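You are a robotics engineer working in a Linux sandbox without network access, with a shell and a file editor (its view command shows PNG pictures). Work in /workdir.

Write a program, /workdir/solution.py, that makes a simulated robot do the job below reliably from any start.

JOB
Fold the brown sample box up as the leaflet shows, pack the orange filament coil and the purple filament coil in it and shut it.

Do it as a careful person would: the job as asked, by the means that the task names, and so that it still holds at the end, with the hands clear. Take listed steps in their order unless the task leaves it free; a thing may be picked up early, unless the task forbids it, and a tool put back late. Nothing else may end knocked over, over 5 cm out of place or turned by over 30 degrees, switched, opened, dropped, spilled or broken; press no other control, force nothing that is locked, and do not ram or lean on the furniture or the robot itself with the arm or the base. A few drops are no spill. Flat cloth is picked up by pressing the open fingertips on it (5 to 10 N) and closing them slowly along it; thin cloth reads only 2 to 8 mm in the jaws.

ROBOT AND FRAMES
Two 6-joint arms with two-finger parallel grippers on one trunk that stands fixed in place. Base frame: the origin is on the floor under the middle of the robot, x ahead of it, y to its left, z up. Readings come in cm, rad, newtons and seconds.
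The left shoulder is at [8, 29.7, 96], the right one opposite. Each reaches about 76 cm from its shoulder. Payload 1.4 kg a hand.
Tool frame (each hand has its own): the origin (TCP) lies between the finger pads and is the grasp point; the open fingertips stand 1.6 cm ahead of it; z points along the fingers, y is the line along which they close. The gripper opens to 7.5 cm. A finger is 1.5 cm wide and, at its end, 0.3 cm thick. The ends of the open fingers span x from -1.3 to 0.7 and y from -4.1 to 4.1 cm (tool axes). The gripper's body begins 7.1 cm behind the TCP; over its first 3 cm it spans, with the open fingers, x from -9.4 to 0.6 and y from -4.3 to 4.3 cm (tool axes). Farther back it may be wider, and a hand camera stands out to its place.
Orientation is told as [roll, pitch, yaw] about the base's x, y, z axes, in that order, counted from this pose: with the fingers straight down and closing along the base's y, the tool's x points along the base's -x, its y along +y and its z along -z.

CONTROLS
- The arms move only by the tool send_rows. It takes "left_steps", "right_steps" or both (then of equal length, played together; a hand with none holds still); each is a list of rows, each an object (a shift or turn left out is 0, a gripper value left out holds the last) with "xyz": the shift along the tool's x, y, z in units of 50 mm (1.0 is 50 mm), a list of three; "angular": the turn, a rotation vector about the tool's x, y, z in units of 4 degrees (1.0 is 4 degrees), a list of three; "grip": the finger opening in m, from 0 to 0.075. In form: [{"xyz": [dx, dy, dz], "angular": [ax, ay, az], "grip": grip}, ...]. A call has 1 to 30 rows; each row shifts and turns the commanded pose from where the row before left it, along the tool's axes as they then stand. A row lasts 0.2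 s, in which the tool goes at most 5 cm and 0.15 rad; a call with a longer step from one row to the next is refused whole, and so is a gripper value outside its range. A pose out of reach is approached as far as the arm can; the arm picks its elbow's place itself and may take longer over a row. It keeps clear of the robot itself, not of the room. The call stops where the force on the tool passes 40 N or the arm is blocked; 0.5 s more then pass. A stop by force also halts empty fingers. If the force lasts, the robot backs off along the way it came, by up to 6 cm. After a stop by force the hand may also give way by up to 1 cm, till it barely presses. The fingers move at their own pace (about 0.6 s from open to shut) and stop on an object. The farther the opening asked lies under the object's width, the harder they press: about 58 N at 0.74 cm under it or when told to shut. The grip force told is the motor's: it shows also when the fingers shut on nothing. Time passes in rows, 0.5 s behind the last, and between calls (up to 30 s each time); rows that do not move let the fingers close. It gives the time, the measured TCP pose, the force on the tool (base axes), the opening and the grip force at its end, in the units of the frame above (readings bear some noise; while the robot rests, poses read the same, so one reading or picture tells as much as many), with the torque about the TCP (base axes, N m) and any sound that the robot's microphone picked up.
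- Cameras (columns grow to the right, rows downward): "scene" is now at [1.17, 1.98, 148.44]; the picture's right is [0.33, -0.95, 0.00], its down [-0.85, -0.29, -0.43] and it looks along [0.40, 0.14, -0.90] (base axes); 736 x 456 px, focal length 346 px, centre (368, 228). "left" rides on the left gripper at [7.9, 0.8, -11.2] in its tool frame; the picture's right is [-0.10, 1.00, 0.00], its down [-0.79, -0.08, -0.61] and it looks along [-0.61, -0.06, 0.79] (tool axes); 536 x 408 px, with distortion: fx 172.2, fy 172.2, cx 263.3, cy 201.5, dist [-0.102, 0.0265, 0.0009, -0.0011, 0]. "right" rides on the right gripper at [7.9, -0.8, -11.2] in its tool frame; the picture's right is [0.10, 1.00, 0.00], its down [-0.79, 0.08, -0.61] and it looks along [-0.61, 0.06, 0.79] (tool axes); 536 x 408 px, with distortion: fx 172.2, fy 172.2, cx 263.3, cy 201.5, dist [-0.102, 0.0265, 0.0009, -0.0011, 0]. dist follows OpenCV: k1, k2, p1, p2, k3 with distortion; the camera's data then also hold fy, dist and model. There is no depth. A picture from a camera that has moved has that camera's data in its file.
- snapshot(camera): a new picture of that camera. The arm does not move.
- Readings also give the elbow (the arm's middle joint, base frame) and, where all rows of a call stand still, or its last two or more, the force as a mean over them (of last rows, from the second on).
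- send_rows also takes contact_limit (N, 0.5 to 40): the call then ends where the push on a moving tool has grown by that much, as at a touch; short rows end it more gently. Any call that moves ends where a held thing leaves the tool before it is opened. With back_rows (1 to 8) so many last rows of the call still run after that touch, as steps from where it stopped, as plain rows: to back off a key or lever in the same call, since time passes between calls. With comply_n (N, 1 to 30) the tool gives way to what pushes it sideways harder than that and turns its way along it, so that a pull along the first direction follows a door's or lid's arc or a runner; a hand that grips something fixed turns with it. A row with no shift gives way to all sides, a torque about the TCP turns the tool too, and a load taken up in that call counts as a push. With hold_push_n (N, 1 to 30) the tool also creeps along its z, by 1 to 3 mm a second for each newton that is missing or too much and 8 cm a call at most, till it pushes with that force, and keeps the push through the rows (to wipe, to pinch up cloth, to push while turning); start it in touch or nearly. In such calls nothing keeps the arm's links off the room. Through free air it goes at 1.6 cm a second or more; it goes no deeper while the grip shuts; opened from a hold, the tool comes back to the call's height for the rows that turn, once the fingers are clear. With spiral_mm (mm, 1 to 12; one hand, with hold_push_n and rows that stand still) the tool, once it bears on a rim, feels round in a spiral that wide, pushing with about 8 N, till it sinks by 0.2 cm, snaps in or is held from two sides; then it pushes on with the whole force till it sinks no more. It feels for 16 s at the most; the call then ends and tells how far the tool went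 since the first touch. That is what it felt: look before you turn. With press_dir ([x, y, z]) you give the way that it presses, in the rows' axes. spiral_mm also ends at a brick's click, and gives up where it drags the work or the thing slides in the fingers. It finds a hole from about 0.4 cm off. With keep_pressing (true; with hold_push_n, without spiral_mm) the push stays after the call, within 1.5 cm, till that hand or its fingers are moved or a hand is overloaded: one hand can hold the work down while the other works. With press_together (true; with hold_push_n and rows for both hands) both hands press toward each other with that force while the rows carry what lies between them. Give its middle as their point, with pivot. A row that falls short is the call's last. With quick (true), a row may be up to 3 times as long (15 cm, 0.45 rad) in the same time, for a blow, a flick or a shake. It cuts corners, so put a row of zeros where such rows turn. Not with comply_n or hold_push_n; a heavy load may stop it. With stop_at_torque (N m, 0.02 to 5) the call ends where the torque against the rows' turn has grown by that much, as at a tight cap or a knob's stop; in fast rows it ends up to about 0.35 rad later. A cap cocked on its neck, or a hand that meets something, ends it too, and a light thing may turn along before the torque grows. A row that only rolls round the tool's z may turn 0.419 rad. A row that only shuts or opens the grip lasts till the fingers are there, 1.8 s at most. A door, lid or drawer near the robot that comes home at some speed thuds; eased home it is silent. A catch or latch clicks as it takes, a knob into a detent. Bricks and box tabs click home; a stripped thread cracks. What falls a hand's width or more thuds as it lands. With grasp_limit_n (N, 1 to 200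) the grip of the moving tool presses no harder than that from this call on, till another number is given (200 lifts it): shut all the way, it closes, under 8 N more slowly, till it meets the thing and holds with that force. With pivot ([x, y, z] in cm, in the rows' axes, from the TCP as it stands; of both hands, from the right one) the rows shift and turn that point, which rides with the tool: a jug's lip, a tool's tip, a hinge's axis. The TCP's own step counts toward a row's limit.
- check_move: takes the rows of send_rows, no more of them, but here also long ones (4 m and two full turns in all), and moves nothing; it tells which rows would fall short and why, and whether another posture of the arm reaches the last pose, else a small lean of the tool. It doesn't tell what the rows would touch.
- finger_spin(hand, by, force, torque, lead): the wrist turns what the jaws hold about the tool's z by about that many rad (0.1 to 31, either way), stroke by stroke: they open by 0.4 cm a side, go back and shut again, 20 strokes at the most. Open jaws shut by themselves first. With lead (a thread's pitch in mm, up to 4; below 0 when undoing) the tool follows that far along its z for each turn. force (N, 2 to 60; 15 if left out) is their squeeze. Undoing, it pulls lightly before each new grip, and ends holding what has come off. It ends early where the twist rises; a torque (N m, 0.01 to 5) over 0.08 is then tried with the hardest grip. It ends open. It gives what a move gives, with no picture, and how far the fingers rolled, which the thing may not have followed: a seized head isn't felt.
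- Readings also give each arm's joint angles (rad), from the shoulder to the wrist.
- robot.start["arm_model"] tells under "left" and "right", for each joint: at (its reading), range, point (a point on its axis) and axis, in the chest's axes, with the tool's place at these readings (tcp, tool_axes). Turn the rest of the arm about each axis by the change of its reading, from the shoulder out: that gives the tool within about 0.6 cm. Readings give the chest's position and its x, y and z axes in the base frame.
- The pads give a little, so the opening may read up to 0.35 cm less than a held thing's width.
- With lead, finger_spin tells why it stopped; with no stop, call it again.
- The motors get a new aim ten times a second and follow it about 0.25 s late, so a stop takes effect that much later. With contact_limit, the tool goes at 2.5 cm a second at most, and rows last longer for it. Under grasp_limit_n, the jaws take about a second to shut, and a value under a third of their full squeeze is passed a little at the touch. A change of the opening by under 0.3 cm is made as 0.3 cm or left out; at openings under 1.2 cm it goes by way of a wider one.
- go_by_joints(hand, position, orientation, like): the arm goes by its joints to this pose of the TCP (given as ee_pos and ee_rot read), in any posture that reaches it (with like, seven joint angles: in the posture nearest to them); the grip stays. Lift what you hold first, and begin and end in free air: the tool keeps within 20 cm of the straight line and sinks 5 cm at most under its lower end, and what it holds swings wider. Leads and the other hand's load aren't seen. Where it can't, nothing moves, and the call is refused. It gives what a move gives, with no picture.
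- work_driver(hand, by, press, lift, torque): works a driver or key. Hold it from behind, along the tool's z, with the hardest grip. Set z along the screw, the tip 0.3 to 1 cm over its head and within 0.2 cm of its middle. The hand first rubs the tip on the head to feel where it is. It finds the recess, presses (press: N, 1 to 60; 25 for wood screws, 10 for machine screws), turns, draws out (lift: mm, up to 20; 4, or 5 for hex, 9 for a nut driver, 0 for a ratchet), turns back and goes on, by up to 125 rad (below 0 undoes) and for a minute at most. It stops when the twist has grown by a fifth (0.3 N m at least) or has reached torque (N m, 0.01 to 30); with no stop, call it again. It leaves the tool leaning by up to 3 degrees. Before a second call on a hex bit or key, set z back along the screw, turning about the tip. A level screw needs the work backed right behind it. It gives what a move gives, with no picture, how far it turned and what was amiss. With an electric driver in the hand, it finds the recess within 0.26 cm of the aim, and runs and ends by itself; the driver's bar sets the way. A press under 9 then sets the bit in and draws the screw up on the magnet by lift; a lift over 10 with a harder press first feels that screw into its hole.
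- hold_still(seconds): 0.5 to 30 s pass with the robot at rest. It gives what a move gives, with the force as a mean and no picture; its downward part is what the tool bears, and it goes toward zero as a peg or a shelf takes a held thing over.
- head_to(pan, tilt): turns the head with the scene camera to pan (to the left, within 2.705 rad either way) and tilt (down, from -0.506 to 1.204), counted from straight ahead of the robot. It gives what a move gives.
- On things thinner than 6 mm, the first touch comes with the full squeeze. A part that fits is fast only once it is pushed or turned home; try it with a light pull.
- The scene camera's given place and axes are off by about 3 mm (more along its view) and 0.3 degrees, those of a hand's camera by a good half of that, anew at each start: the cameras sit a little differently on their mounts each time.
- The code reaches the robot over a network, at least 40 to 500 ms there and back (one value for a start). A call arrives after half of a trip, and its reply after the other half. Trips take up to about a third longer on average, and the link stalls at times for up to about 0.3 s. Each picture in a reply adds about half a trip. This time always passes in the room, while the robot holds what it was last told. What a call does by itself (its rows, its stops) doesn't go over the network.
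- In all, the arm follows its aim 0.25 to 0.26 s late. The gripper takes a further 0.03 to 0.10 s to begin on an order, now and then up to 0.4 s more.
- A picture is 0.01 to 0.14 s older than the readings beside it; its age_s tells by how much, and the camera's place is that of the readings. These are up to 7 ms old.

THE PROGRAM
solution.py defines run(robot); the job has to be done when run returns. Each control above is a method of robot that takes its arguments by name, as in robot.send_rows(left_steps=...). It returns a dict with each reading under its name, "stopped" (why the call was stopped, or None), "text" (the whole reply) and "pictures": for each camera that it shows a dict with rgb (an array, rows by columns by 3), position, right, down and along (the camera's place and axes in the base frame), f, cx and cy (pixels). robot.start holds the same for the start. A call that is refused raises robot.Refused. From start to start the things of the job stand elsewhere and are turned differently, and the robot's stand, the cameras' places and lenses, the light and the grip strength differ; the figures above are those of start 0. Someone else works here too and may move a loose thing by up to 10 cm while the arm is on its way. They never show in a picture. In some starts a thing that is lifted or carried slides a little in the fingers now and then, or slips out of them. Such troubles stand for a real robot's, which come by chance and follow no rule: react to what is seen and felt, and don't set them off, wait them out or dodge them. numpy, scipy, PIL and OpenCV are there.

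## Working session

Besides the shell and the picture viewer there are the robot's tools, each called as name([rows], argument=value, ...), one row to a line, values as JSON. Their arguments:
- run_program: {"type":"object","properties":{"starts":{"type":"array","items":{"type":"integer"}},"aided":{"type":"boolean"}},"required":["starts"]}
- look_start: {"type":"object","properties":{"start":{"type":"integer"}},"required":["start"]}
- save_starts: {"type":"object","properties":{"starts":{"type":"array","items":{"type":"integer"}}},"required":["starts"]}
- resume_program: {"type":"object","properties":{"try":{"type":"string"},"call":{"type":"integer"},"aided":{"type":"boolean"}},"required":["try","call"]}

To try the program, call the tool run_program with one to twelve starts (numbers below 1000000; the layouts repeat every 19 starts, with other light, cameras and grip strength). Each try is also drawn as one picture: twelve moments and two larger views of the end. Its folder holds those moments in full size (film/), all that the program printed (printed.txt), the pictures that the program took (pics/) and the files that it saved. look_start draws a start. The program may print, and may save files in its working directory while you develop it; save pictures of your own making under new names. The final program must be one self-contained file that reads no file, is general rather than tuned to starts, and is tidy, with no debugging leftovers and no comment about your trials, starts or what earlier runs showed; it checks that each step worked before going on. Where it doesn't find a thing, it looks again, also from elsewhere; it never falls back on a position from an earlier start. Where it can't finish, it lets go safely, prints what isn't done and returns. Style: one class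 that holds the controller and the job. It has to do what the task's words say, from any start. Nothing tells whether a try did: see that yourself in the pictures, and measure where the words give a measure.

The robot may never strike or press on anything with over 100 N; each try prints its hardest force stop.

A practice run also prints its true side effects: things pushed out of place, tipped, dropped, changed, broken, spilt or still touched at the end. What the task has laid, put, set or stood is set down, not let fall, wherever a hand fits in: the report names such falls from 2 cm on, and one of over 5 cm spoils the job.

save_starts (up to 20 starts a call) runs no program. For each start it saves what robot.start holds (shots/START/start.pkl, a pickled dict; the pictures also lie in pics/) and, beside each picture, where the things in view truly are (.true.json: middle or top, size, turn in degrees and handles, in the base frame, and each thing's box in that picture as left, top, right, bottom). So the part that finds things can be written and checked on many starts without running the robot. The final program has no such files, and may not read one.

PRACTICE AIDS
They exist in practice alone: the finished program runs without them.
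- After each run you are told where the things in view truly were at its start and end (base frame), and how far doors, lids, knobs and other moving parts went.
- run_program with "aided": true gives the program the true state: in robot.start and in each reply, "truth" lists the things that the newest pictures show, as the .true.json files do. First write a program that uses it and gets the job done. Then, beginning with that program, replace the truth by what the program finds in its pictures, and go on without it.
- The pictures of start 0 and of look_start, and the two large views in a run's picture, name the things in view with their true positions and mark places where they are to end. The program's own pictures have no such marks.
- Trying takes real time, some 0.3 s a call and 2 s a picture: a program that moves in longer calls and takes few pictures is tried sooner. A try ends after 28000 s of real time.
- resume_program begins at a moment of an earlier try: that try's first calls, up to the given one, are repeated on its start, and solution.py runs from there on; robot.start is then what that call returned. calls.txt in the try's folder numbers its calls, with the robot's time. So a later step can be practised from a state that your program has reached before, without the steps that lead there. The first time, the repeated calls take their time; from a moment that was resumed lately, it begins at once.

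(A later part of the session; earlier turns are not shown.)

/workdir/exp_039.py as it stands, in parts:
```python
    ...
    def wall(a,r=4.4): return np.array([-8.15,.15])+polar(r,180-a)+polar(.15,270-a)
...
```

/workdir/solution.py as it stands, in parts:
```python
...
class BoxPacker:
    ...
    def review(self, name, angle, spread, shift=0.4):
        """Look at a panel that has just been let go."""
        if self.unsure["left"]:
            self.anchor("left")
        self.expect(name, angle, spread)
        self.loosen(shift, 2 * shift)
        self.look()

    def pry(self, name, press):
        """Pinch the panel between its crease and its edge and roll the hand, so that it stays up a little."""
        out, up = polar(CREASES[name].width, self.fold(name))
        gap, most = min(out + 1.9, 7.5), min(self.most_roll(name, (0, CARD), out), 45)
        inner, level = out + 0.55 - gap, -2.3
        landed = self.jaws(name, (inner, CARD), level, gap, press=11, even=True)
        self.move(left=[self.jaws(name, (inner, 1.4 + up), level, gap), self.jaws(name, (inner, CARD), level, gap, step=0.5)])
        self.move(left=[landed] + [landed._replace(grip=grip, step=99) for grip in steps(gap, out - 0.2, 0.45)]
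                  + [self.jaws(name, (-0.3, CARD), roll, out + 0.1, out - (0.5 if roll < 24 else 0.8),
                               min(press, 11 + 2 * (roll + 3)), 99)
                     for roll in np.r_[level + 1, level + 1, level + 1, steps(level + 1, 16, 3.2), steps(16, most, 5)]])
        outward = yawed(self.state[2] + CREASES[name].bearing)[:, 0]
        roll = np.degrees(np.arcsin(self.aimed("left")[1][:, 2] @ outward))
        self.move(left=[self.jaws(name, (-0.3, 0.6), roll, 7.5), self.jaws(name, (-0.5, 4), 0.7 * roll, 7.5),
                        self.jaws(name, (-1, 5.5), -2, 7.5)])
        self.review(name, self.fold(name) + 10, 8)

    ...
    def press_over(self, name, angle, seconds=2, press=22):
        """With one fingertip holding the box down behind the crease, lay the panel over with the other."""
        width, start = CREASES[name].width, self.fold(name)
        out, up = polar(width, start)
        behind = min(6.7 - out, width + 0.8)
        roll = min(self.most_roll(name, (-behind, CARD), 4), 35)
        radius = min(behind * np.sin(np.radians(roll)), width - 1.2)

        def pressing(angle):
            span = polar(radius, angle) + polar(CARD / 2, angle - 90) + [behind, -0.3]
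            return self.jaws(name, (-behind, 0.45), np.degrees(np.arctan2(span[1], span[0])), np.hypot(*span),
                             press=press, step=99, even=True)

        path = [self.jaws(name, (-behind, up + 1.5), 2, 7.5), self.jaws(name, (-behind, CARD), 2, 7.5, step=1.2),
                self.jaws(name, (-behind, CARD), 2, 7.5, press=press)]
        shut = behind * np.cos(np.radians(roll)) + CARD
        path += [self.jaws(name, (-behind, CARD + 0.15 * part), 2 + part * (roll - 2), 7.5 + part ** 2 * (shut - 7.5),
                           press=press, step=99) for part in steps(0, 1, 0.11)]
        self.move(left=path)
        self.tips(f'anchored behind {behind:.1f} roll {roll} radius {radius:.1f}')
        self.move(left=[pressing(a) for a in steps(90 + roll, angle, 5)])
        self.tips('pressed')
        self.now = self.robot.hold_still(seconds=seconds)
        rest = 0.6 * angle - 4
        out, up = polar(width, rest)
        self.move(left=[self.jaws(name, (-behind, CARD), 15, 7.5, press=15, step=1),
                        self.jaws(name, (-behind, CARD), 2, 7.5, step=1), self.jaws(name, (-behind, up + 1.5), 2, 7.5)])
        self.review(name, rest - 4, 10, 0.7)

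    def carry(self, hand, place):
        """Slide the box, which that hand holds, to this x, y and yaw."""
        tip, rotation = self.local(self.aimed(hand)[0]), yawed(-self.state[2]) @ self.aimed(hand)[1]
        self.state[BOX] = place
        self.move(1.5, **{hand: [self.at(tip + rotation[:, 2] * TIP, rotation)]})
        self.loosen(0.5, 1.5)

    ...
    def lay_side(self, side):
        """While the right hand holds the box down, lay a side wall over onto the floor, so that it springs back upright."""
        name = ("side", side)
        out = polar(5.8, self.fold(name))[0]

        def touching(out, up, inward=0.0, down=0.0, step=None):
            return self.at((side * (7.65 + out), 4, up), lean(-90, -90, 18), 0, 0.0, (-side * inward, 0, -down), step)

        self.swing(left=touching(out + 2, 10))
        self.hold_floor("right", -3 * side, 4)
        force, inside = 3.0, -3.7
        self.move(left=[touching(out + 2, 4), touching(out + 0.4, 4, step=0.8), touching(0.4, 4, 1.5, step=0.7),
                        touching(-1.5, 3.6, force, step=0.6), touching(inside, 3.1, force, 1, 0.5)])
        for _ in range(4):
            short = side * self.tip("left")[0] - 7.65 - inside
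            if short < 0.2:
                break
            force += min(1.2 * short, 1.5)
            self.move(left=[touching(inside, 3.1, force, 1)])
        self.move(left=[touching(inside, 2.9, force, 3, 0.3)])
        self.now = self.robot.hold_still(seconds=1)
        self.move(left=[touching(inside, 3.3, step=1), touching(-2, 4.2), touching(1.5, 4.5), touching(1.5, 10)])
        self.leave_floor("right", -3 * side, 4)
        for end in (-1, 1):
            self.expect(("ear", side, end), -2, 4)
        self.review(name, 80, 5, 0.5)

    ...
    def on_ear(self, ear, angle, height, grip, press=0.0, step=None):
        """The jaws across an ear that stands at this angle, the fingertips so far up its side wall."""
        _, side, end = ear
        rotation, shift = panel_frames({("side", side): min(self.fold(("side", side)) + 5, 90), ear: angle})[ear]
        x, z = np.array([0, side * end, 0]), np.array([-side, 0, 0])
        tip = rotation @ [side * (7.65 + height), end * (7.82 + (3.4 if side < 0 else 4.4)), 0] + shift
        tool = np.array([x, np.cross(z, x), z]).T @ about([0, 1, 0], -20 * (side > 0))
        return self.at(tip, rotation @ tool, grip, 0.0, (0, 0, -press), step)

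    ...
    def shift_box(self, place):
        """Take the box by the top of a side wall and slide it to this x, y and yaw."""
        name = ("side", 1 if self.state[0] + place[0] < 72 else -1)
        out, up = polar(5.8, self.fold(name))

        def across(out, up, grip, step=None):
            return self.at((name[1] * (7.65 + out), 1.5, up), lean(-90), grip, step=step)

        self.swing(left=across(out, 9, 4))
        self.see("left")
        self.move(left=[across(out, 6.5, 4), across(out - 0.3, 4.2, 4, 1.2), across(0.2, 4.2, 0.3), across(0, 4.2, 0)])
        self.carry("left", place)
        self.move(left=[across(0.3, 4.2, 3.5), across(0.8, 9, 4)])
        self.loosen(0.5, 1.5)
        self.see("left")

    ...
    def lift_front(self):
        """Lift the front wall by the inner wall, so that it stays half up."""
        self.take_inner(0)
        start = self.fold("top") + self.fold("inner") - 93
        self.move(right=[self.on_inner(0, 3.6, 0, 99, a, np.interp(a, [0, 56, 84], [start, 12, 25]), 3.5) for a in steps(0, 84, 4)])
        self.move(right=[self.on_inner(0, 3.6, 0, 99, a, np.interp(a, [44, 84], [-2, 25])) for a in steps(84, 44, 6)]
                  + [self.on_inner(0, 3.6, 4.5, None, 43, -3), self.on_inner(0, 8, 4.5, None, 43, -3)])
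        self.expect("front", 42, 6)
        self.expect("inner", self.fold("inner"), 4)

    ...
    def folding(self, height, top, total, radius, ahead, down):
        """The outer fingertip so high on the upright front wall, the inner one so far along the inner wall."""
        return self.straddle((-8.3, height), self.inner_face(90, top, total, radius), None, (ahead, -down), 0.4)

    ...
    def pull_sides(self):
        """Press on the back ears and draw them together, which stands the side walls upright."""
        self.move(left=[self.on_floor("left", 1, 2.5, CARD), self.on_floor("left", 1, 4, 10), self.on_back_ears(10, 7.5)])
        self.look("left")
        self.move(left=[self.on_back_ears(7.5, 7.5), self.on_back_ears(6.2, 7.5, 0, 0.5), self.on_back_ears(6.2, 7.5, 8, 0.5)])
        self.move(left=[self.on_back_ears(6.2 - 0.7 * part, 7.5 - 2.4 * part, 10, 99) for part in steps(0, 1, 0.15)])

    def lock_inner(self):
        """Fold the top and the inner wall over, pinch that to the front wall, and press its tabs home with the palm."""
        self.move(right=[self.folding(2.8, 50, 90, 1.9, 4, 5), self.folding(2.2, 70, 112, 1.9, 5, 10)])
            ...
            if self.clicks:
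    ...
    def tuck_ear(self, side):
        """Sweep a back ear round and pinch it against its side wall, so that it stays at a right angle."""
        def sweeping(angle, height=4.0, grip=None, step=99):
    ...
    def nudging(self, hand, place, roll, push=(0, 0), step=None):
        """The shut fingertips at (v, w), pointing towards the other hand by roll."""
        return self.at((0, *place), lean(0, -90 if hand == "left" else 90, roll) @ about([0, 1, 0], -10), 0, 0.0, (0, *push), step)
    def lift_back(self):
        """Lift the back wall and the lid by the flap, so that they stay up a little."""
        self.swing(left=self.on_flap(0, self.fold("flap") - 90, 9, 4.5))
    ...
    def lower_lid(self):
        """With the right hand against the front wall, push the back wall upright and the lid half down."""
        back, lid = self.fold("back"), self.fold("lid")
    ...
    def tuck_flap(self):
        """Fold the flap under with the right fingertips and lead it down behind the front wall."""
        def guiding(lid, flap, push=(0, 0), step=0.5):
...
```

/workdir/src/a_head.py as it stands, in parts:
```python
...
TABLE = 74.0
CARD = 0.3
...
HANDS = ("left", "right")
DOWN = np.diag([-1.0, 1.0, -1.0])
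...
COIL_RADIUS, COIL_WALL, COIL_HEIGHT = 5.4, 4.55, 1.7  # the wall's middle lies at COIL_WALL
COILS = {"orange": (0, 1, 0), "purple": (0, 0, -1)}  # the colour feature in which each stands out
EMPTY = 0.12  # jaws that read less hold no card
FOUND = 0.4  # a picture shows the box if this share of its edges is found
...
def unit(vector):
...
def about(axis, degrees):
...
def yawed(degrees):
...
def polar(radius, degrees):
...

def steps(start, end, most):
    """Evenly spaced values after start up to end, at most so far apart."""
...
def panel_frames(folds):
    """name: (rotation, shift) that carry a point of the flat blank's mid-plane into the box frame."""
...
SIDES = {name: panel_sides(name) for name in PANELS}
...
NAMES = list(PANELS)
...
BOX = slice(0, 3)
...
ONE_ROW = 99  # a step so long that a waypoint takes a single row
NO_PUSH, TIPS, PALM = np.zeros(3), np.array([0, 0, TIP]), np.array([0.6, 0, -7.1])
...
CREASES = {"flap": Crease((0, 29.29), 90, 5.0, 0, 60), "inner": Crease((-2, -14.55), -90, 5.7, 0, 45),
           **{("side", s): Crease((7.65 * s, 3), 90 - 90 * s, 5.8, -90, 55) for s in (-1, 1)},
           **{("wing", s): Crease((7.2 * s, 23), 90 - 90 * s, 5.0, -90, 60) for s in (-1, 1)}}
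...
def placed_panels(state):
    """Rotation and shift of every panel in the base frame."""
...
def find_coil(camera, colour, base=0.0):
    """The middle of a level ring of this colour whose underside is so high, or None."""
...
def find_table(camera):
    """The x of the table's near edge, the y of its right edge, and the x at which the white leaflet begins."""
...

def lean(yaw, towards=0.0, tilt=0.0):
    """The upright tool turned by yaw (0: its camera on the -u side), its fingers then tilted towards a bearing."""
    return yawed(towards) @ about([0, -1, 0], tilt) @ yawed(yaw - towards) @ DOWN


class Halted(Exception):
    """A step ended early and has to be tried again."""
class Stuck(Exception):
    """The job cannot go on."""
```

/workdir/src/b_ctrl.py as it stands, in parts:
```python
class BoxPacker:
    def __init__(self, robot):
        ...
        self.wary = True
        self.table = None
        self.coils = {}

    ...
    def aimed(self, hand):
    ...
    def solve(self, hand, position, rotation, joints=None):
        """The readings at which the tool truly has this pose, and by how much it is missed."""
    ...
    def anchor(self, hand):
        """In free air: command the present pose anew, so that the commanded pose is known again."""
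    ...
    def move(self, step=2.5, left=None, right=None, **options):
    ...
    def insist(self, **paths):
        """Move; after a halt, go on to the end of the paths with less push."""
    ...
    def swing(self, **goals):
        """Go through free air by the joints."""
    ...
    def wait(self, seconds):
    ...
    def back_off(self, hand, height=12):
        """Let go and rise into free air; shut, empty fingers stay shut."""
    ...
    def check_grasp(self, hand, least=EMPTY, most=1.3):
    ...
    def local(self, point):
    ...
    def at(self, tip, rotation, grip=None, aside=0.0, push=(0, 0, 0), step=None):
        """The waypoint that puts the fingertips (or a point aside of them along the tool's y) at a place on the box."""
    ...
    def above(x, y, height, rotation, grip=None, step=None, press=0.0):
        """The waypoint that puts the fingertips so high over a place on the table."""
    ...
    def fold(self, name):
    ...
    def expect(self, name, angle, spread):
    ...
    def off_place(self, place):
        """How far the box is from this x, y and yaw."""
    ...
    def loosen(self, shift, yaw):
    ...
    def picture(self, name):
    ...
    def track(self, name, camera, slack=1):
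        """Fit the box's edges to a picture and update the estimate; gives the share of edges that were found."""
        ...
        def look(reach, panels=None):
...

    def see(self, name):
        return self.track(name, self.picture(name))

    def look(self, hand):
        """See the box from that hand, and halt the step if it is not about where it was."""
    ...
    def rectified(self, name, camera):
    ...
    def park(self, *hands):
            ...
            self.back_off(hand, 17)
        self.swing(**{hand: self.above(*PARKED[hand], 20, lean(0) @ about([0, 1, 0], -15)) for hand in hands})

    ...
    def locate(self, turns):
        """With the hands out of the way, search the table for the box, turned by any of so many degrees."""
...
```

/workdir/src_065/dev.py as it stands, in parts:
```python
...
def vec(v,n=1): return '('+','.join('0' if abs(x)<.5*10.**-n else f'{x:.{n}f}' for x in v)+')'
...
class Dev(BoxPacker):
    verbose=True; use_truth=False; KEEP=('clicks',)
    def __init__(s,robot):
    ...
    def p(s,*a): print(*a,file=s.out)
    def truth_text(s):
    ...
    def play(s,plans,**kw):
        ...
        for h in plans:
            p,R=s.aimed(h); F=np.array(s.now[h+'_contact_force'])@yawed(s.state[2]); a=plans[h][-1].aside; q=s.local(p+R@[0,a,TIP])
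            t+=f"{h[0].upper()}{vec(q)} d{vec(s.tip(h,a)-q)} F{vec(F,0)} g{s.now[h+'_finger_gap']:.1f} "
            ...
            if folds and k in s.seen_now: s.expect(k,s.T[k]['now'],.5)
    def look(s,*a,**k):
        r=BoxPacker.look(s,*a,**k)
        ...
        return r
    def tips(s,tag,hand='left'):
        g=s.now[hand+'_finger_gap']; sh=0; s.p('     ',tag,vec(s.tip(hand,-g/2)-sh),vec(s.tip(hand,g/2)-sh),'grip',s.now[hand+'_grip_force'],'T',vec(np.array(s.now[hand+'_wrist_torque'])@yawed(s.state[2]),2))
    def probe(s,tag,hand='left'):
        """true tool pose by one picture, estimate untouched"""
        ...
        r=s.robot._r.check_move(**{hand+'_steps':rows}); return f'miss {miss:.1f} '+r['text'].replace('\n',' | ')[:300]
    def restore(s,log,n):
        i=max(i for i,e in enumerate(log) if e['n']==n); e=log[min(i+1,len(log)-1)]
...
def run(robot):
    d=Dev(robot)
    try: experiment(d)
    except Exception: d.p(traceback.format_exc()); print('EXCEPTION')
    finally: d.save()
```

```bash
cd /workdir && cat > src/c_job.py <<'E'

    # ---- trying a step till it has worked ----

    def achieve(self, aim, done, step, unsure=None, tries=4):
        """Repeat a step till its aim is met. After a halt, let go and find the box anew; unsure gives
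        the angle and spread of the folds that the halted step may have changed."""
        for _ in range(tries):
            if done():
                return
            try:
                step()
                self.wary = True
            except Halted:
                for name, guess in (unsure or {}).items():
                    self.expect(name, *guess)
                before = self.state[BOX].copy()
                self.locate(np.arange(-30, 31, 3))
                self.wary = self.off_place(before) > 2
        if not done():
            raise Stuck(aim)

    # ---- sliding the box ----

    def on_floor(self, hand, u, v, height, press=0.0, step=None):
        """The shut fingertips over the box's floor, so far from its middle towards that hand, leaning from the other."""
        side = 1 if hand == "left" else -1
        return self.at((u, side * v, height), lean(0, -90 * side, 28, 15), 0, push=(0, 0, -press), step=step)

    def hold_floor(self, hand, u, v):
        self.swing(**{hand: self.on_floor(hand, u, v + 1.5, 10)})
        self.look(hand)
        self.move(**{hand: [self.on_floor(hand, u, v, 2), self.on_floor(hand, u, v, CARD, step=0.7),
                            self.on_floor(hand, u, v, CARD, 4)]})
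        self.insist(**{hand: [self.on_floor(hand, u, v, CARD, 17 if hand == "left" else 8)]})

    def leave_floor(self, hand, u, v, away=1.5):
        self.move(**{hand: [self.on_floor(hand, u, v, CARD), self.on_floor(hand, u, v + 1.5, 10),
                            self.on_floor(hand, u, v + away, 10 + away / 7)]})

    def carry(self, hand, place):
        """Slide the box, which that hand holds, to this x, y and yaw."""
        position, rotation = self.aimed(hand)
        tip, rotation = self.local(position + rotation @ TIPS), yawed(-self.state[2]) @ rotation
        self.state[BOX] = place
        self.loosen(0.5, 1.5)
        self.move(1.5, **{hand: [self.at(tip, rotation)]})

    def drag_box(self, place):
        """Press the fingertips on the blank and slide it towards this x, y and yaw; turning it takes both hands."""
        u = np.clip(40 - self.state[0], -5, 5 if self.fold(("side", 1)) < 20 else 2)
        misses = {hand: self.solve(hand, *self.on_floor(hand, u, 11, CARD)[:2])[1] for hand in HANDS}
        hands = HANDS if max(misses.values()) < 0.3 else [min(HANDS, key=misses.get)]

        def pressing(height, press=0.0, step=None):
            return {hand: self.on_floor(hand, u, 11 if hands == HANDS else 5, height, press, step) for hand in hands}

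        def through(*stages):
            self.move(**{hand: [stage[hand] for stage in stages] for hand in hands})

        self.swing(**pressing(9))
        for hand in hands:
            self.look(hand)
        start = self.state[BOX].copy()
        way = np.clip(place - start, -40, 40) * [1, 1, hands == HANDS]
        through(pressing(8), pressing(2), pressing(CARD, step=0.7), pressing(CARD, 9))
        stages = [pressing(CARD, 9, 1.5)]
        for part in steps(0, 1, 1 / max(np.linalg.norm(way * [1, 1, 0.2]), 1)):
            self.state[BOX] = start + part * way
            stages.append({hand: point._replace(push=point.push + 4.2 * unit(point.position - stages[-1][hand].position))
                           for hand, point in pressing(CARD, 9, 1.5).items()})
        through(*stages[1:])
        through(pressing(CARD), pressing(9))
        self.loosen(1, 3 if hands == HANDS else 7)
        self.look(hands[0])
        if "right" in hands:
            self.stand_by("right")

    def shift_box(self, place):
        """Take the box by the top of a side wall and slide it to this x, y and yaw."""
        side = 1 if self.state[0] + place[0] < 72 else -1

        def across(out, up, grip, step=None):
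            return self.at((side * (7.65 + out), 1.5, up), lean(-90), grip, step=step)

        self.swing(left=across(0, 9, 4))
        self.look("left")
        self.move(left=[across(0, 8, 4), across(0, 4.2, 4, 1.2), across(0, 4.2, 0.3), across(0, 4.2, 0)])
        self.check_grasp("left")
        self.carry("left", place)
        self.move(left=[across(0, 4.2, 3.5), across(0.3, 9, 4)])
        self.loosen(0.5, 1.5)
        self.look("left")

    def bring_box(self, place, slack=3.5):
        for _ in range(4):
            if self.off_place(place) > slack:
                (self.shift_box if self.clicks else self.drag_box)(place)

    def stand_by(self, hand):
        """Wait high up beside the box, out of the other hand's way."""
        self.swing(**{hand: self.at((0, 14, 12), lean(0), 0) if hand == "left" else self.above(32, -25, 14, lean(0), 0)})

    # ---- raising a panel from the table ----

    def jaws(self, name, inner, roll, gap, grip=None, press=0.0, step=None, even=False):
        """The left jaws across a crease: the inner fingertip so far out and up from it, the outer one raised by roll."""
        crease = CREASES[name]
        outward = np.append(polar(1, crease.bearing), 0)
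        aside = -np.sign(lean(crease.yaw)[:, 1] @ outward) * gap / 2
        point = self.at(np.append(crease.place, inner[1]) + inner[0] * outward, lean(crease.yaw, crease.bearing, roll),
                        gap if grip is None else grip, aside, (0, 0, -press), step)
        return point._replace(contact=TIPS) if even else point

    def most_roll(self, name, inner, gap):
        joints = self.aim["left"]
        for roll in range(15, CREASES[name].roll + 1, 5):
            joints, miss = self.solve("left", *self.jaws(name, inner, roll + 2, gap)[:2], joints)
            if miss > 0.3:
                return max(roll - 5, 15)
        return roll

    def review(self, name, angle, spread, shift=0.4):
        """Look at a panel that has just been let go."""
        if self.unsure["left"]:
            self.anchor("left")
        self.expect(name, angle, spread)
        self.loosen(shift, 2 * shift)
        self.look("left")

    def pry(self, name):
        """Pinch the panel between its crease and its edge and roll the hand, so that it stays up a little."""
        out, up = polar(CREASES[name].width, self.fold(name))
        gap, most = min(out + 1.9, 7.5), min(self.most_roll(name, (0, CARD), out), 45)
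        inner, level = out + 0.55 - gap, -2.3
        landed = self.jaws(name, (inner, CARD), level, gap, press=11, even=True)
        self.move(left=[self.jaws(name, (inner, 1.4 + up), level, gap), self.jaws(name, (inner, CARD), level, gap, step=0.5)])
        self.move(left=[landed] + [landed._replace(grip=grip, step=ONE_ROW) for grip in steps(gap, out - 0.2, 0.45)]
                  + [self.jaws(name, (-0.3, CARD), roll, out + 0.1, out - (0.5 if roll < 24 else 0.8),
                               min(17, 11 + 2 * (roll + 3)), ONE_ROW)
                     for roll in np.r_[[level + 1] * 3, steps(level + 1, 16, 3.2), steps(16, most, 5)]])
        self.move(left=[self.jaws(name, (-0.3, 0.6), most, 7.5), self.jaws(name, (-0.5, 4), 0.7 * most, 7.5),
                        self.jaws(name, (-1, 5.5), -2, 7.5)])
        self.review(name, self.fold(name) + 10, 8)

    def bend(self, name, angle, place):
        """Clamp the raised panel's edge, slide the box to its place by it, and lay the panel over to this angle."""
        width, start = CREASES[name].width, self.fold(name)
        out, up = polar(width, start)
        depth = min(up - 0.1, 2.4)
        radius = width - depth

        def clamped(angle):
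            inner = polar(radius, angle) + polar(CARD / 2, angle + 90) + [0, CARD / 2]
            return self.jaws(name, inner, angle - 90, CARD, 0, 3, ONE_ROW)

        path = [self.jaws(name, (out - 6, up + 1.5), 0, 7.5), self.jaws(name, (out - 6, up - depth + 0.3), 0, 7.5, step=1)]
        for rising in np.arange(start, 89, 8):
            edge, gap = polar(width, rising), min(depth / np.tan(np.radians(rising)), out) + CARD
            path.append(self.jaws(name, (edge[0] + 0.15 - gap, edge[1] - depth + 0.15), 0, gap, press=3, step=ONE_ROW))
        self.move(left=path + [clamped(90)])
        self.check_grasp("left")
        if self.off_place(place) > 0.7:
            self.carry("left", place)
        angle = min(angle, 90 + self.most_roll(name, polar(radius, 135), CARD))
        self.move(left=[clamped(a) for a in steps(90, angle, 5)])
        self.wait(2)
        rest = 0.6 * angle - 5
        out, up = polar(width, rest)
        self.move(left=[clamped(a) for a in steps(angle, min(rest + 10, 90), 7)]
                  + [self.jaws(name, (out - 5, up - 1.5), 0, 7.5, step=1), self.jaws(name, (out - 5, up + 1.5), 0, 7.5)])
        self.review(name, rest, 10, 0.7)

    def press_over(self, name, angle):
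        """With one fingertip holding the box down behind the crease, lay the panel over with the other."""
        width, press = CREASES[name].width, 20
        out, up = polar(width, self.fold(name))
        behind = min(6.7 - out, width + 0.8)
        roll = min(self.most_roll(name, (-behind, CARD), 4), 35)
        radius = min(behind * np.sin(np.radians(roll)), width - 1.2)

        def pressing(angle):
            span = polar(radius, angle) + polar(CARD / 2, angle - 90) + [behind, -0.3]
            return self.jaws(name, (-behind, 0.45), np.degrees(np.arctan2(span[1], span[0])), np.hypot(*span),
                             press=press, step=ONE_ROW, even=True)

        path = [self.jaws(name, (-behind, up + 1.5), 2, 7.5), self.jaws(name, (-behind, CARD), 2, 7.5, step=1.2),
                self.jaws(name, (-behind, CARD), 2, 7.5, press=press)]
        shut = behind * np.cos(np.radians(roll)) + CARD
        path += [self.jaws(name, (-behind, CARD + 0.15 * part), 2 + part * (roll - 2), 7.5 + part ** 2 * (shut - 7.5),
                           press=press, step=ONE_ROW) for part in steps(0, 1, 0.11)]
        self.move(left=path + [pressing(a) for a in steps(90 + roll, angle, 5)])
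        self.wait(2)
        rest = 0.6 * angle - 8
        self.move(left=[self.jaws(name, (-behind, CARD), 15, 7.5, press=15, step=1),
                        self.jaws(name, (-behind, CARD), 2, 7.5, step=1), self.jaws(name, (-behind, width + 1.5), 2, 7.5)])
        self.review(name, rest, 10, 0.7)

    def crease(self, name, least, rest, place, onward):
        """Work a panel up step by step towards the rest angle, while the box goes from one place on to the other."""
        if self.fold(name) < 22:
            self.bring_box(place)
        self.swing(left=self.jaws(name, (-1, 9), -2, 7.5))
        self.move(left=[self.jaws(name, (-1, 4 + polar(3, self.fold(name))[1]), -2, 7.5)])
        self.look("left")
        if self.off_place(place) > 6 and self.fold(name) < 22:
            raise Halted("the box has been moved")
        presses = 0
        for _ in range(7):
            if self.fold(name) >= least or presses == 2:
                break
            try:
                if self.fold(name) < 22:
                    self.pry(name)
                elif self.fold(name) < 46:
                    self.bend(name, min(130, (rest + 5) / 0.6), onward)
                else:
                    self.press_over(name, min((rest + 10) / 0.6 + 10 * presses, 178))
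                    presses += 1
            except Halted:
                self.back_off("left", 9)
                self.review(name, self.fold(name) + 10, 12, 0.8)
        self.move(left=[self.jaws(name, (-3, 9), 0, 7.5)])

    def raise_panel(self, name, least, rest, place, onward):
        self.achieve(f"a panel does not stay up: {name}", lambda: self.fold(name) > least - 5,
                     lambda: self.crease(name, least, rest, place, onward), {name: (0.6 * rest, 10)})

    def lay_side(self, side):
        """While the right hand holds the box down, lay a side wall over onto the floor, so that it springs back upright."""
        name, hold = ("side", side), (-0.75 - 1.75 * side, 4)

        def touching(out, up, inward=0.0, down=0.0, step=None):
            return self.at((side * (7.65 + out), 4, up), lean(-90, -90, 18), 0, push=(-side * inward, 0, -down), step=step)

        out, force, inside = polar(5.8, self.fold(name))[0], 3.0, -3.7
        self.swing(left=touching(out + 2, 10))
        self.hold_floor("right", *hold)
        self.move(left=[touching(out + 2, 9), touching(out + 2, 4), touching(out + 0.4, 4, step=0.8),
                        touching(0.4, 4, 1.5, step=0.7), touching(-1.5, 3.6, force, step=0.6),
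                        touching(inside, 3.1, force, 1, 0.5)])
        with suppress(Halted):
            for _ in range(4):
                short = side * self.tip("left")[0] - 7.65 - inside
                if short < 0.2:
                    break
                force += min(1.2 * short, 1.5)
                self.move(left=[touching(inside, 3.1, force, 1)])
            self.move(left=[touching(inside, 2.9, force, 3, 0.3)])
            self.wait(1)
        self.move(left=[touching(inside, 3.3, step=1), touching(-2, 4.2), touching(1.5, 4.5), touching(1.5, 10)])
        self.leave_floor("right", *hold, 27)
        for end in (-1, 1):
            self.expect(("ear", side, end), -2, 4)
        self.review(name, 80, 5, 0.5)

    def raise_side(self, side):
        name = ("side", side)
        self.raise_panel(name, 48, 70, (self.far_x if side > 0 else self.near_x, 16, 0), (self.near_x + (side > 0), 16, 0))
        with suppress(Stuck):
            self.achieve("", lambda: self.fold(name) > 76, lambda: self.lay_side(side), {name: (70, 6)}, 2)
        self.achieve("a side wall does not stay up", lambda: self.fold(name) > 68, lambda: self.lay_side(side), {name: (70, 6)}, 2)

    # ---- the ears ----

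    def on_ear(self, ear, angle, height, grip, press=0.0, step=None):
        """The jaws across an ear that stands at this angle, the fingertips so far up its side wall."""
        _, side, end = ear
        rotation, shift = panel_frames({("side", side): min(self.fold(("side", side)) + 5, 90), ear: angle})[ear]
        x, z = np.array([0, side * end, 0]), np.array([-side, 0, 0])
        tip = rotation @ [side * (7.65 + height), end * (7.82 + (3.4 if side < 0 else 4.4)), 0] + shift
        tool = np.array([x, np.cross(z, x), z]).T @ about([0, 1, 0], -20 * (side > 0))
        return self.at(tip, rotation @ tool, grip, push=(0, 0, -press), step=step)

    def twist_ear(self, hand, ear, angle, press):
        """Pinch an ear from above and turn it this far in, so that it springs back to about a right angle."""
        start, height = max(self.fold(ear), -10), 3.9
        gap = min(3.5 + 0.12 * (start - self.fold(ear)), 7.5)
        self.swing(**{hand: self.on_ear(ear, start, 9, gap)})
        self.look(hand)
        self.move(**{hand: [self.on_ear(ear, start, 6.5, gap), self.on_ear(ear, start, height, gap, step=1),
                            self.on_ear(ear, start, height, 0.3), self.on_ear(ear, start, height, 0)]})
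        self.check_grasp(hand)
        self.move(**{hand: [self.on_ear(ear, a, height, 0, np.interp(a, [0, 70], [0, press]), ONE_ROW)
                            for a in steps(start, angle, 6)]})
        rest = 0.6 * angle - 5
        self.move(**{hand: [self.on_ear(ear, a, height, 0, press, ONE_ROW) for a in steps(angle, rest, 7)]
                     + [self.on_ear(ear, rest, height, 3), self.on_ear(ear, rest, 9, 3)]})
        self.expect(ear, rest - 8, 8)
        self.expect(("side", ear[1]), self.fold(("side", ear[1])), 3)
        self.loosen(0.7, 3)
        self.look(hand)

    def on_inner(self, u, radius, grip, step=None, front=0.0, roll=None, force=0.0):
        """The right jaws across the inner wall, so far up it; it stands on the front wall's end and leans by roll."""
        roll = self.fold("top") + self.fold("inner") - 93 if roll is None else roll
        out, up = polar(5.81, front) + polar(0.68, front + self.fold("top")) + polar(radius, 90 + roll)
        return self.at((u, -8.15 - out, CARD / 2 + up), lean(0, -90, roll, 12 if u else 22), grip,
                       push=(0, *polar(force, 90 - front)), step=step)

    def take_inner(self, u):
        self.swing(right=raised(self.on_inner(u, 8, 4.5), 6))
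        self.look("right")
        self.move(right=[self.on_inner(u, 7.5, 4.5), self.on_inner(u, 3.6, 4.5, 1.2), self.on_inner(u, 3.6, 0.3),
                         self.on_inner(u, 3.6, 0)])
        self.check_grasp("right")

    def leave_inner(self, u):
        self.move(right=[self.on_inner(u, 3.6, 4.5), self.on_inner(u, 8, 4.5), raised(self.on_inner(u, 8, 4.5), 6)])

    def fold_three_ears(self, ears):
        """The right hand holds the box by its inner wall while the left one turns these ears in."""
        self.bring_box((self.near_x, 16, 0), 6)
        self.stand_by("left")
        self.take_inner(5)
        self.carry("right", (self.near_x, 16, 0))
        for ear in ears:
            for _ in range(2):
                if self.fold(ear) < EAR_IN:
                    self.twist_ear("left", ear, 160 if ear[2] > 0 else 152, 3)
        self.stand_by("left")
        self.carry("right", self.front_place)
        self.leave_inner(5)

    def fold_last_ear(self, ear):
        """The left hand holds the box down while the right one turns this ear in."""
        self.bring_box(self.front_place)
        self.hold_floor("left", 0, 11)
        self.twist_ear("right", ear, 150, 0)
        self.swing(right=self.at((0, -20, 13), lean(0, 90, 30), 0))
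        self.leave_floor("left", 0, 11)

    def fold_ears(self):
        *ears, last = ("ear", 1, 1), ("ear", -1, 1), ("ear", -1, -1), ("ear", 1, -1)
        self.achieve("the ears do not stay in", lambda: min(map(self.fold, ears)) >= EAR_IN,
                     lambda: self.fold_three_ears(ears), {ear: (50, 10) for ear in ears})
        self.achieve("the last ear does not stay in", lambda: self.fold(last) >= EAR_IN,
                     lambda: self.fold_last_ear(last), {last: (50, 10)})

    # ---- the front wall ----

    def lift_front(self):
        """Lift the front wall by the inner wall, so that it stays half up."""
        self.take_inner(0)
        start = self.fold("top") + self.fold("inner") - 93
        self.move(right=[self.on_inner(0, 3.6, 0, ONE_ROW, a, np.interp(a, [0, 56, 84], [start, 12, 25]), 3.5)
                         for a in steps(0, 84, 4)])
        self.move(right=[self.on_inner(0, 3.6, 0, ONE_ROW, a, np.interp(a, [44, 84], [-2, 25])) for a in steps(84, 44, 6)]
                  + [self.on_inner(0, 3.6, 4.5, None, 43, -3), self.on_inner(0, 8, 4.5, None, 43, -3)])
        self.expect("front", 42, 6)
        self.expect("inner", self.fold("inner") + 5, 4)

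    def straddle(self, outer, inner, push, step):
        """One right fingertip outside the front wall, the other over the inner wall, both given as (v, w)."""
        span = np.subtract(inner, outer)
        gap, roll = np.hypot(*span), np.degrees(np.arctan2(span[1], span[0]))
        return self.at((1, *outer), lean(0, 90, roll, 10), gap, -gap / 2, (0, *push), step)._replace(contact=TIPS)

    def folding(self, height, top, total, radius, ahead, down):
        """The outer fingertip so high on the upright front wall, the inner one so far along the inner wall."""
        return self.straddle((-8.3, height), inner_face(90, top, total, radius), (ahead, -down), 0.4)

    def on_front(self, height, grip, press=0.0, pitch=10, step=0.5):
        """The right jaws across the folded front wall."""
        return self.at((1, -7.8, height), lean(0, pitch=pitch), grip, push=(0, 0, -press), step=step)

    def raise_front(self):
        """Push the front wall upright and begin to fold the inner wall over."""
        def pushing(front, off=0.0, force=0.0, step=None):
            total, roll = self.fold("top") + self.fold("inner"), np.interp(front, [0, 60], [52, 62])
            if total > 72:  # the inner wall already hangs over the box, so the front wall itself takes the push
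                outer = [-8.3 - off, CARD / 2] + polar(3.5, 180 - front)
                return self.straddle(outer, outer + polar(6.6, 58), (force, 0), step)
            inner = inner_face(front, self.fold("top"), total + 5 * force, 4) - [off, 0]
            return self.straddle(inner - polar(np.clip(inner[1] - 2.6, CARD, 6.2), roll), inner, (force, 0), step)

        self.swing(right=raised(pushing(self.fold("front"), 4), 7))
        self.move(right=[pushing(self.fold("front"), 4)])
        self.look("right")
        start = self.fold("front")
        if start < 22:
            raise Halted("the front wall has not come up")
        self.move(right=[pushing(start, 3.5), pushing(start, step=1)]
                  + [pushing(a, 0, 1.5, ONE_ROW) for a in steps(start, 88, 3.5)])
        self.move(right=[self.folding(3.6, 25, 58, 3, 3, 1), self.folding(3.6, 28, 64, 2.2, 2, 3)])
        self.expect("front", 89, 2)
        self.expect("top", self.fold("top") + 4, 3)
        self.expect("inner", max(self.fold("inner"), 58), 4)
        for side in (-1, 1):
            self.expect(("ear", side, -1), 92, 3)

    def on_back_ears(self, height, gap, press=0.0, step=None):
        """The open left fingers laid across the top edges of both back ears."""
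        v = 7.82 + polar(3.7, (self.fold(("ear", -1, 1)) + self.fold(("ear", 1, 1))) / 2)[0]
        return self.at((0, v - 1.7, height - 0.3), lean(-90, -90, 55), gap, push=(0, -0.22 * press, -press), step=step)

    def pull_sides(self):
        """Press on the back ears and draw them together, which stands the side walls upright."""
        self.move(left=[self.on_floor("left", 1, 2.5, CARD), self.on_floor("left", 1, 4, 10), self.on_back_ears(10, 7.5)])
        self.track("left", self.picture("left"))
        self.move(left=[self.on_back_ears(7.5, 7.5), self.on_back_ears(6.2, 7.5, 0, 0.5), self.on_back_ears(6.2, 7.5, 8, 0.5)])
        self.move(left=[self.on_back_ears(6.2 - 0.7 * part, 7.5 - 2.4 * part, 10, ONE_ROW) for part in steps(0, 1, 0.15)])

    def lock_inner(self):
        """Fold the top and the inner wall over, pinch that to the front wall, and press its tabs home with the palm."""
        self.insist(right=[self.folding(2.8, 50, 90, 1.9, 4, 5), self.folding(2.2, 70, 112, 1.9, 5, 10)])
        for slope, radius, ahead, down in ((38, 1.9, 5, 16), (45, 2.1, 5, 18), (55, 2.4, 4, 16), (65, 2.8, 2, 10), (75, 3.2, 2, 8)):
            v, w = inner_face(90, 90, 90 + slope, radius)
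            self.insist(right=[self.folding(w - (v + 8.3) / np.tan(np.radians(slope)), 90, 90 + slope, radius, ahead, down)])
        self.insist(right=[self.on_front(1.3, 2.3, 4, 25, 1), self.on_front(0.7, 2, 7, 30)])
        for gap, press in ((0.95, 13), (1.05, 16), (0.85, 18), (0.95, 20), (1.05, 20)):
            self.insist(right=[self.on_front(0.6, 0, 8, 30)] * 6)
            self.insist(right=[self.on_front(0.6, gap, 8, 30)] * 2 + [self.on_front(0.6, gap, 8, 42, 1)])
            with suppress(Halted):
                for pitch in (48, 53):
                    self.move(right=[self.on_front(0.8, gap, press, pitch, 1)._replace(contact=PALM)] * 4)
            if self.clicks:
                break
        self.insist(right=[self.on_front(0.8, 1.3, 3, 30, 1), self.on_front(1.5, 1.3, 0, 10, 1)],
                    left=[self.on_back_ears(6.5, 6), self.on_back_ears(10, 6)])
        if not self.clicks:
            raise Halted("the tabs have not clicked home")
        self.leave_front()

    def leave_front(self):
        self.move(right=[self.on_front(1.5, 3.5), self.on_front(9, 3.5, step=2)])

    def close_front(self):
        self.bring_box(self.front_place)
        self.hold_floor("left", 1, 2.5)
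        if self.fold("front") < 22:
            self.lift_front()
        self.raise_front()
        self.pull_sides()
        self.lock_inner()

    def fold_front(self):
        unsure = {"front": (40, 9), "inner": (65, 10), **{("ear", side, 1): (70, 5) for side in (-1, 1)}}
        self.achieve("the inner wall's tabs do not click home", lambda: self.clicks, self.close_front, unsure)
        for name, angle in (("front", 90), ("top", 85), ("inner", 95)):
            self.expect(name, angle, 0.7)
        for side in (-1, 1):
            self.expect(("side", side), 90, 1)
            self.expect(("ear", side, -1), 90, 0.5)
            self.expect(("ear", side, 1), 70, 6)
        self.loosen(0.6, 2)

    def tuck_ear(self, side):
        """Sweep a back ear round and pinch it against its side wall, so that it stays at a right angle."""
        def sweeping(angle, height=4.0, grip=None, step=ONE_ROW):
            along, across = polar(4.2, angle)
            gap = min(across + np.interp(angle, [140, 180], [0.9, 0]) + 2 * CARD, 7.5)
            return self.at((side * (7.35 - across + gap / 2), 8.62 + along, height), lean(-90, -90, 27),
                           gap if grip is None else grip, step=step)

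        ear = ("ear", side, 1)
        self.swing(left=sweeping(max(self.fold(ear) - 25, 15), 9.5))
        self.look("left")
        start = max(self.fold(ear) - 25, 15)
        self.move(left=[sweeping(start, 7, step=2.5), sweeping(start, step=1.2)]
                  + [sweeping(a) for a in steps(start, 180, 6)] + [sweeping(180, grip=0)] * 4)
        self.move(left=[sweeping(a) for a in steps(180, 85, 12)] + [sweeping(80, 9.5, step=2.5)])
        self.expect(ear, 97, 6)
        self.look("left")

    def tuck_ears(self):
        """The right hand holds the box by its front wall while the left one sets the back ears."""
        self.swing(right=self.on_front(9, 3.5))
        self.look("right")
        self.move(right=[self.on_front(7.5, 3.5, step=2), self.on_front(1.5, 3.5, step=1.2), self.on_front(1.5, 0.9),
                         self.on_front(1.5, 0, 3)])
        self.check_grasp("right", 0.5)
        if self.off_place(self.front_place) > 2:
            self.carry("right", self.front_place)
        for side in (-1, 1):
            if self.fold(("ear", side, 1)) < 86:
                self.tuck_ear(side)
        self.stand_by("left")
        self.carry("right", (self.far_x, 10, 0))
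        self.leave_front()
        self.stand_by("right")

    # ---- the back wall and the lid ----

    def on_flap(self, back, roll, radius, grip, step=None):
        """The left jaws across the flap while the back wall and the lid stand at this angle."""
        out, up = polar(21.14, back) + polar(radius, 90 + roll)
        return self.at((0, 8.15 + out, CARD / 2 + up), lean(0, 90, roll, 15), grip, step=step)

    def nudging(self, hand, place, roll, push=(0, 0), step=None):
        """The shut fingertips at (v, w), pointing towards the other hand by roll."""
        return self.at((0, *place), lean(0, -90 if hand == "left" else 90, roll, 10), 0, push=(0, *push), step=step)

    def lift_back(self):
        """Lift the back wall and the lid by the flap, so that they stay up a little."""
        self.swing(left=self.on_flap(0, self.fold("flap") - 90, 9, 4.5))
        self.look("left")
        start = self.fold("flap") - 90
        self.move(left=[self.on_flap(0, start, 6.5, 4.5), self.on_flap(0, start, 3, 4.5, 1.2), self.on_flap(0, start, 3, 0.3),
                        self.on_flap(0, start, 3, 0)])
        self.check_grasp("left")
        self.move(left=[self.on_flap(a, start + 0.9 * a, 3, 0, ONE_ROW) for a in steps(0, 62, 3)])
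        self.move(left=[self.on_flap(a, start + 0.9 * a, 3, 0, ONE_ROW) for a in steps(62, 31, 4)]
                  + [self.on_flap(30, start + 28, 3, 4.5), self.on_flap(30, start + 28, 8, 4.5), self.on_flap(30, 0, 11, 4.5)])
        self.expect("back", 16, 3)
        self.expect("lid", 1, 2)
        self.look("left")

    def beyond_lid(self):
        """The way of the left fingertips from above, round the flap and down behind the lid."""
        back, lid = self.fold("back"), self.fold("lid")
        return [self.nudging("left", lid_face(back + 12, lid, 24), 20, step=3),
                self.nudging("left", lid_face(back - 8, lid, 21), 52), self.nudging("left", lid_face(back - 8, lid, 13), 52)]

    def raise_back(self):
        """While the right hand holds the box down, push the back wall upright once."""
        self.bring_box(self.lid_place, 2)
        self.swing(left=self.on_flap(self.fold("back"), -15, 9, 4.5))
        self.hold_floor("right", 1, -2)
        if self.fold("back") < 10:
            self.lift_back()
        back, lid = self.fold("back"), self.fold("lid")
        self.move(left=self.beyond_lid())
        self.move(left=[self.nudging("left", lid_face(a, lid + 4, np.interp(a, [30, 70], [13, 7])), 52, (-1.5, 0), ONE_ROW)
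                        for a in np.r_[steps(back - 8, 93, 4), 93, 93]])
        self.expect("back", 33, 4.1)
        self.expect("lid", 1, 2)
        self.move(left=[self.nudging("left", lid_face(a, lid, radius), 52) for a, radius in ((65, 7), (45, 11))]
                  + self.beyond_lid()[::-1])
        self.leave_floor("right", 1, -2, 27)
        self.look("right")

    def on_lid(self, lid, force, step=0.6):
        return self.nudging("left", lid_face(90, lid, 6), 42, -polar(force, lid - 5), step)

    def lower_lid(self):
        """With the right hand against the front wall, push the back wall upright and the lid half down."""
        self.swing(left=self.beyond_lid()[0], right=self.nudging("right", (-15, 10), 45))
        self.look("right")
        back, rest = self.fold("back"), self.fold("lid")
        self.move(right=[self.nudging("right", (-11, 4.6), 52), self.nudging("right", (-8.6, 4.6), 52, step=0.7)],
                  left=self.beyond_lid() + [self.nudging("left", lid_face(back - 5, rest, 6.5), 62)])
        for back, lid, radius, roll, force, dip in ((back, 0, 6, 62, 1, 0), (65, 8, 5, 62, 2, 5), (80, 10, 4.6, 60, 3, 10),
                                                    (90, 18, 4.5, 56, 3, 20), (90, 32, 4.8, 52, 3, 25), (90, 46, 5.4, 47, 2.5, 30)):
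            self.move(left=[self.nudging("left", lid_face(back, max(lid, rest), radius), roll, -polar(force, dip), 0.6)],
                      right=[self.nudging("right", (-8.55, 4.6), 52, (0.4 * polar(force, dip)[0], 0))])
        self.move(left=[self.on_lid(58, 2)])
        self.move(right=[self.nudging("right", (-12.5, 5.5), 52), self.nudging("right", (-14, 13), 45)])
        self.expect("back", 89, 1.5)
        self.expect("lid", 62, 4.1)
        self.expect("flap", self.fold("flap") + 3, 3)
        self.loosen(0.8, 2)
        self.look("right")

    def tuck_flap(self):
        """Fold the flap under with the right fingertips and lead it down behind the front wall."""
        def guiding(lid, flap, push=(0, 0), step=0.5):
            return self.nudging("right", lid_face(90, lid, 3.4, flap), 32, push, step)

        start, rest = self.fold("lid"), self.fold("flap")
        self.move(right=[guiding(start, rest - 30, step=2), guiding(start, rest - 4)])
        for lid, flap, push, force in ((start, rest + 12, (1, 0), 2), (start, 98, (2, 0), 2.5), (start + 1, 114, (2.5, 0), 3),
                                       (71, 112, (2.5, -0.5), 4), (76, 106, (2, -1), 5)):
            self.move(right=[guiding(lid, flap, push)], left=[self.on_lid(lid - start + 58, force)])
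        self.move(left=[self.on_lid(76, 5)],
                  right=[self.nudging("right", (-8.5, 7.8), 35, step=0.6), self.nudging("right", (-14, 12), 45)])
        self.expect("lid", 80, 4.1)
        self.expect("flap", 95, 6)
        self.loosen(0.6, 2)
        self.look("right")
        if self.fold("flap") < 80:
            raise Halted("the flap is not behind the front wall")

    def press_lid(self):
        def pressing(lid, force, step=None):
            return self.nudging("right", lid_face(90, lid, 13.5), 30, (0, -force), step)

        self.move(right=[self.nudging("right", (-9, 13), 35), pressing(70, 0)])
        self.insist(right=[pressing(90, 4, 0.5)], left=[self.on_lid(90, 4, 0.3)])
        self.insist(right=[pressing(90, 9)])
        self.wait(3)
        self.move(left=[self.on_lid(90, 0), self.nudging("left", (7, 13), 30)])
        self.move(right=[pressing(90, 0), self.nudging("right", (-5.5, 8), 30, step=0.5), self.nudging("right", (-14, 14), 45)])
        self.wait(3)
        for name, spread in (("back", 3), ("lid", 6), ("flap", 3)):
            self.expect(name, 90, spread)
        self.loosen(0.6, 2)
        self.look("right")

    def close_lid(self):
        self.bring_box(self.lid_place)
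        self.lower_lid()
        self.tuck_flap()
        self.press_lid()

    # ---- the coils ----

    def on_coil(self, middle, bearing, pitch, height, grip=None, step=None, press=0.0):
        """The right jaws across a coil's wall, on its right as seen along a bearing."""
        return self.above(*(middle + polar(COIL_WALL, bearing - 90)), height, lean(bearing, pitch=pitch), grip, step, press)

    def reaching(self, middle):
        """The bearing of a place from the right shoulder, and the least pitch with which the hand reaches a coil there."""
        bearing = bearing_of(middle - self.arms["right"].points[0, :2])
        for pitch in (15, 25, 31, 37, 42, 47):
            if max(self.solve("right", *self.on_coil(middle, bearing, pitch, height)[:2])[1] for height in (0.4, 7)) < 0.1:
                break
        return bearing, pitch

    def take_coil(self, colour):
        """Go over a coil, see where it lies now, and lift it by its wall; gives the hand's pitch."""
        for _ in range(3):
            aim = self.coils[colour]
            self.swing(right=self.on_coil(aim, *self.reaching(aim), 9, 5.5))
            middle = find_coil(self.rectified("right", self.picture("right")), colour)
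            if middle is None:
                self.find_coils(colour)
                continue
            self.coils[colour] = middle
            if np.linalg.norm(middle - aim) < 3:
                break
        grasp = (self.coils[colour], *self.reaching(self.coils[colour]))
        self.move(right=[self.on_coil(*grasp, 7, 5.5), self.on_coil(*grasp, 3), self.on_coil(*grasp, 0.3, step=1)])
        self.move(right=[self.on_coil(*grasp, 0.3, 0)] * 7, grasp_limit_n=30)
        self.check_grasp("right", 1.1, 2.6)
        self.move(right=[self.on_coil(*grasp, 2.5, step=1)])
        self.check_grasp("right", 1.1, 2.6)
        return grasp[2]

    def set_coil(self, middle, bearing, pitch, base):
        """Lower the held coil onto what lies so high, and let go."""
        place = (middle, bearing, pitch)
        self.insist(right=[self.on_coil(*place, base + 2, step=1.5), self.on_coil(*place, base + 0.3, step=0.7, press=2)])
        self.move(right=[self.on_coil(*place, base + 0.3, 2.7)] * 3 + [self.on_coil(*place, 10, step=1.5)], grasp_limit_n=200)

    def room(self, middle):
        """The free room round a coil at this place, to the box and to where it and the right fingers will be at work."""
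        rotations, shifts = placed_panels(self.state)
        box = np.vstack([SIDES[name][0] @ rotation[:2, :2].T + shift[:2] for name, rotation, shift in zip(NAMES, rotations, shifts)])
        x, y, _ = self.front_place
        zones = [[(a, b) for a in xs for b in (low, 60)]
                 for xs, low in (((self.far_x - 13.5, self.near_x + 13.5), y - 16.5), ((x - 2, x + 7), y - 22))]
        return -max(cv2.pointPolygonTest(cv2.convexHull(np.float32(points)), tuple(map(float, middle)), True)
                    for points in [box] + zones) - COIL_RADIUS

    def put_aside(self, colour):
        """Move a coil to the nearest free spot on the table."""
        def cost(spot):
            crowded = max(1.5 - self.room(spot), 0) + sum(max(13.5 - np.linalg.norm(spot - self.coils[other]), 0)
                                                         for other in COILS if other != colour)
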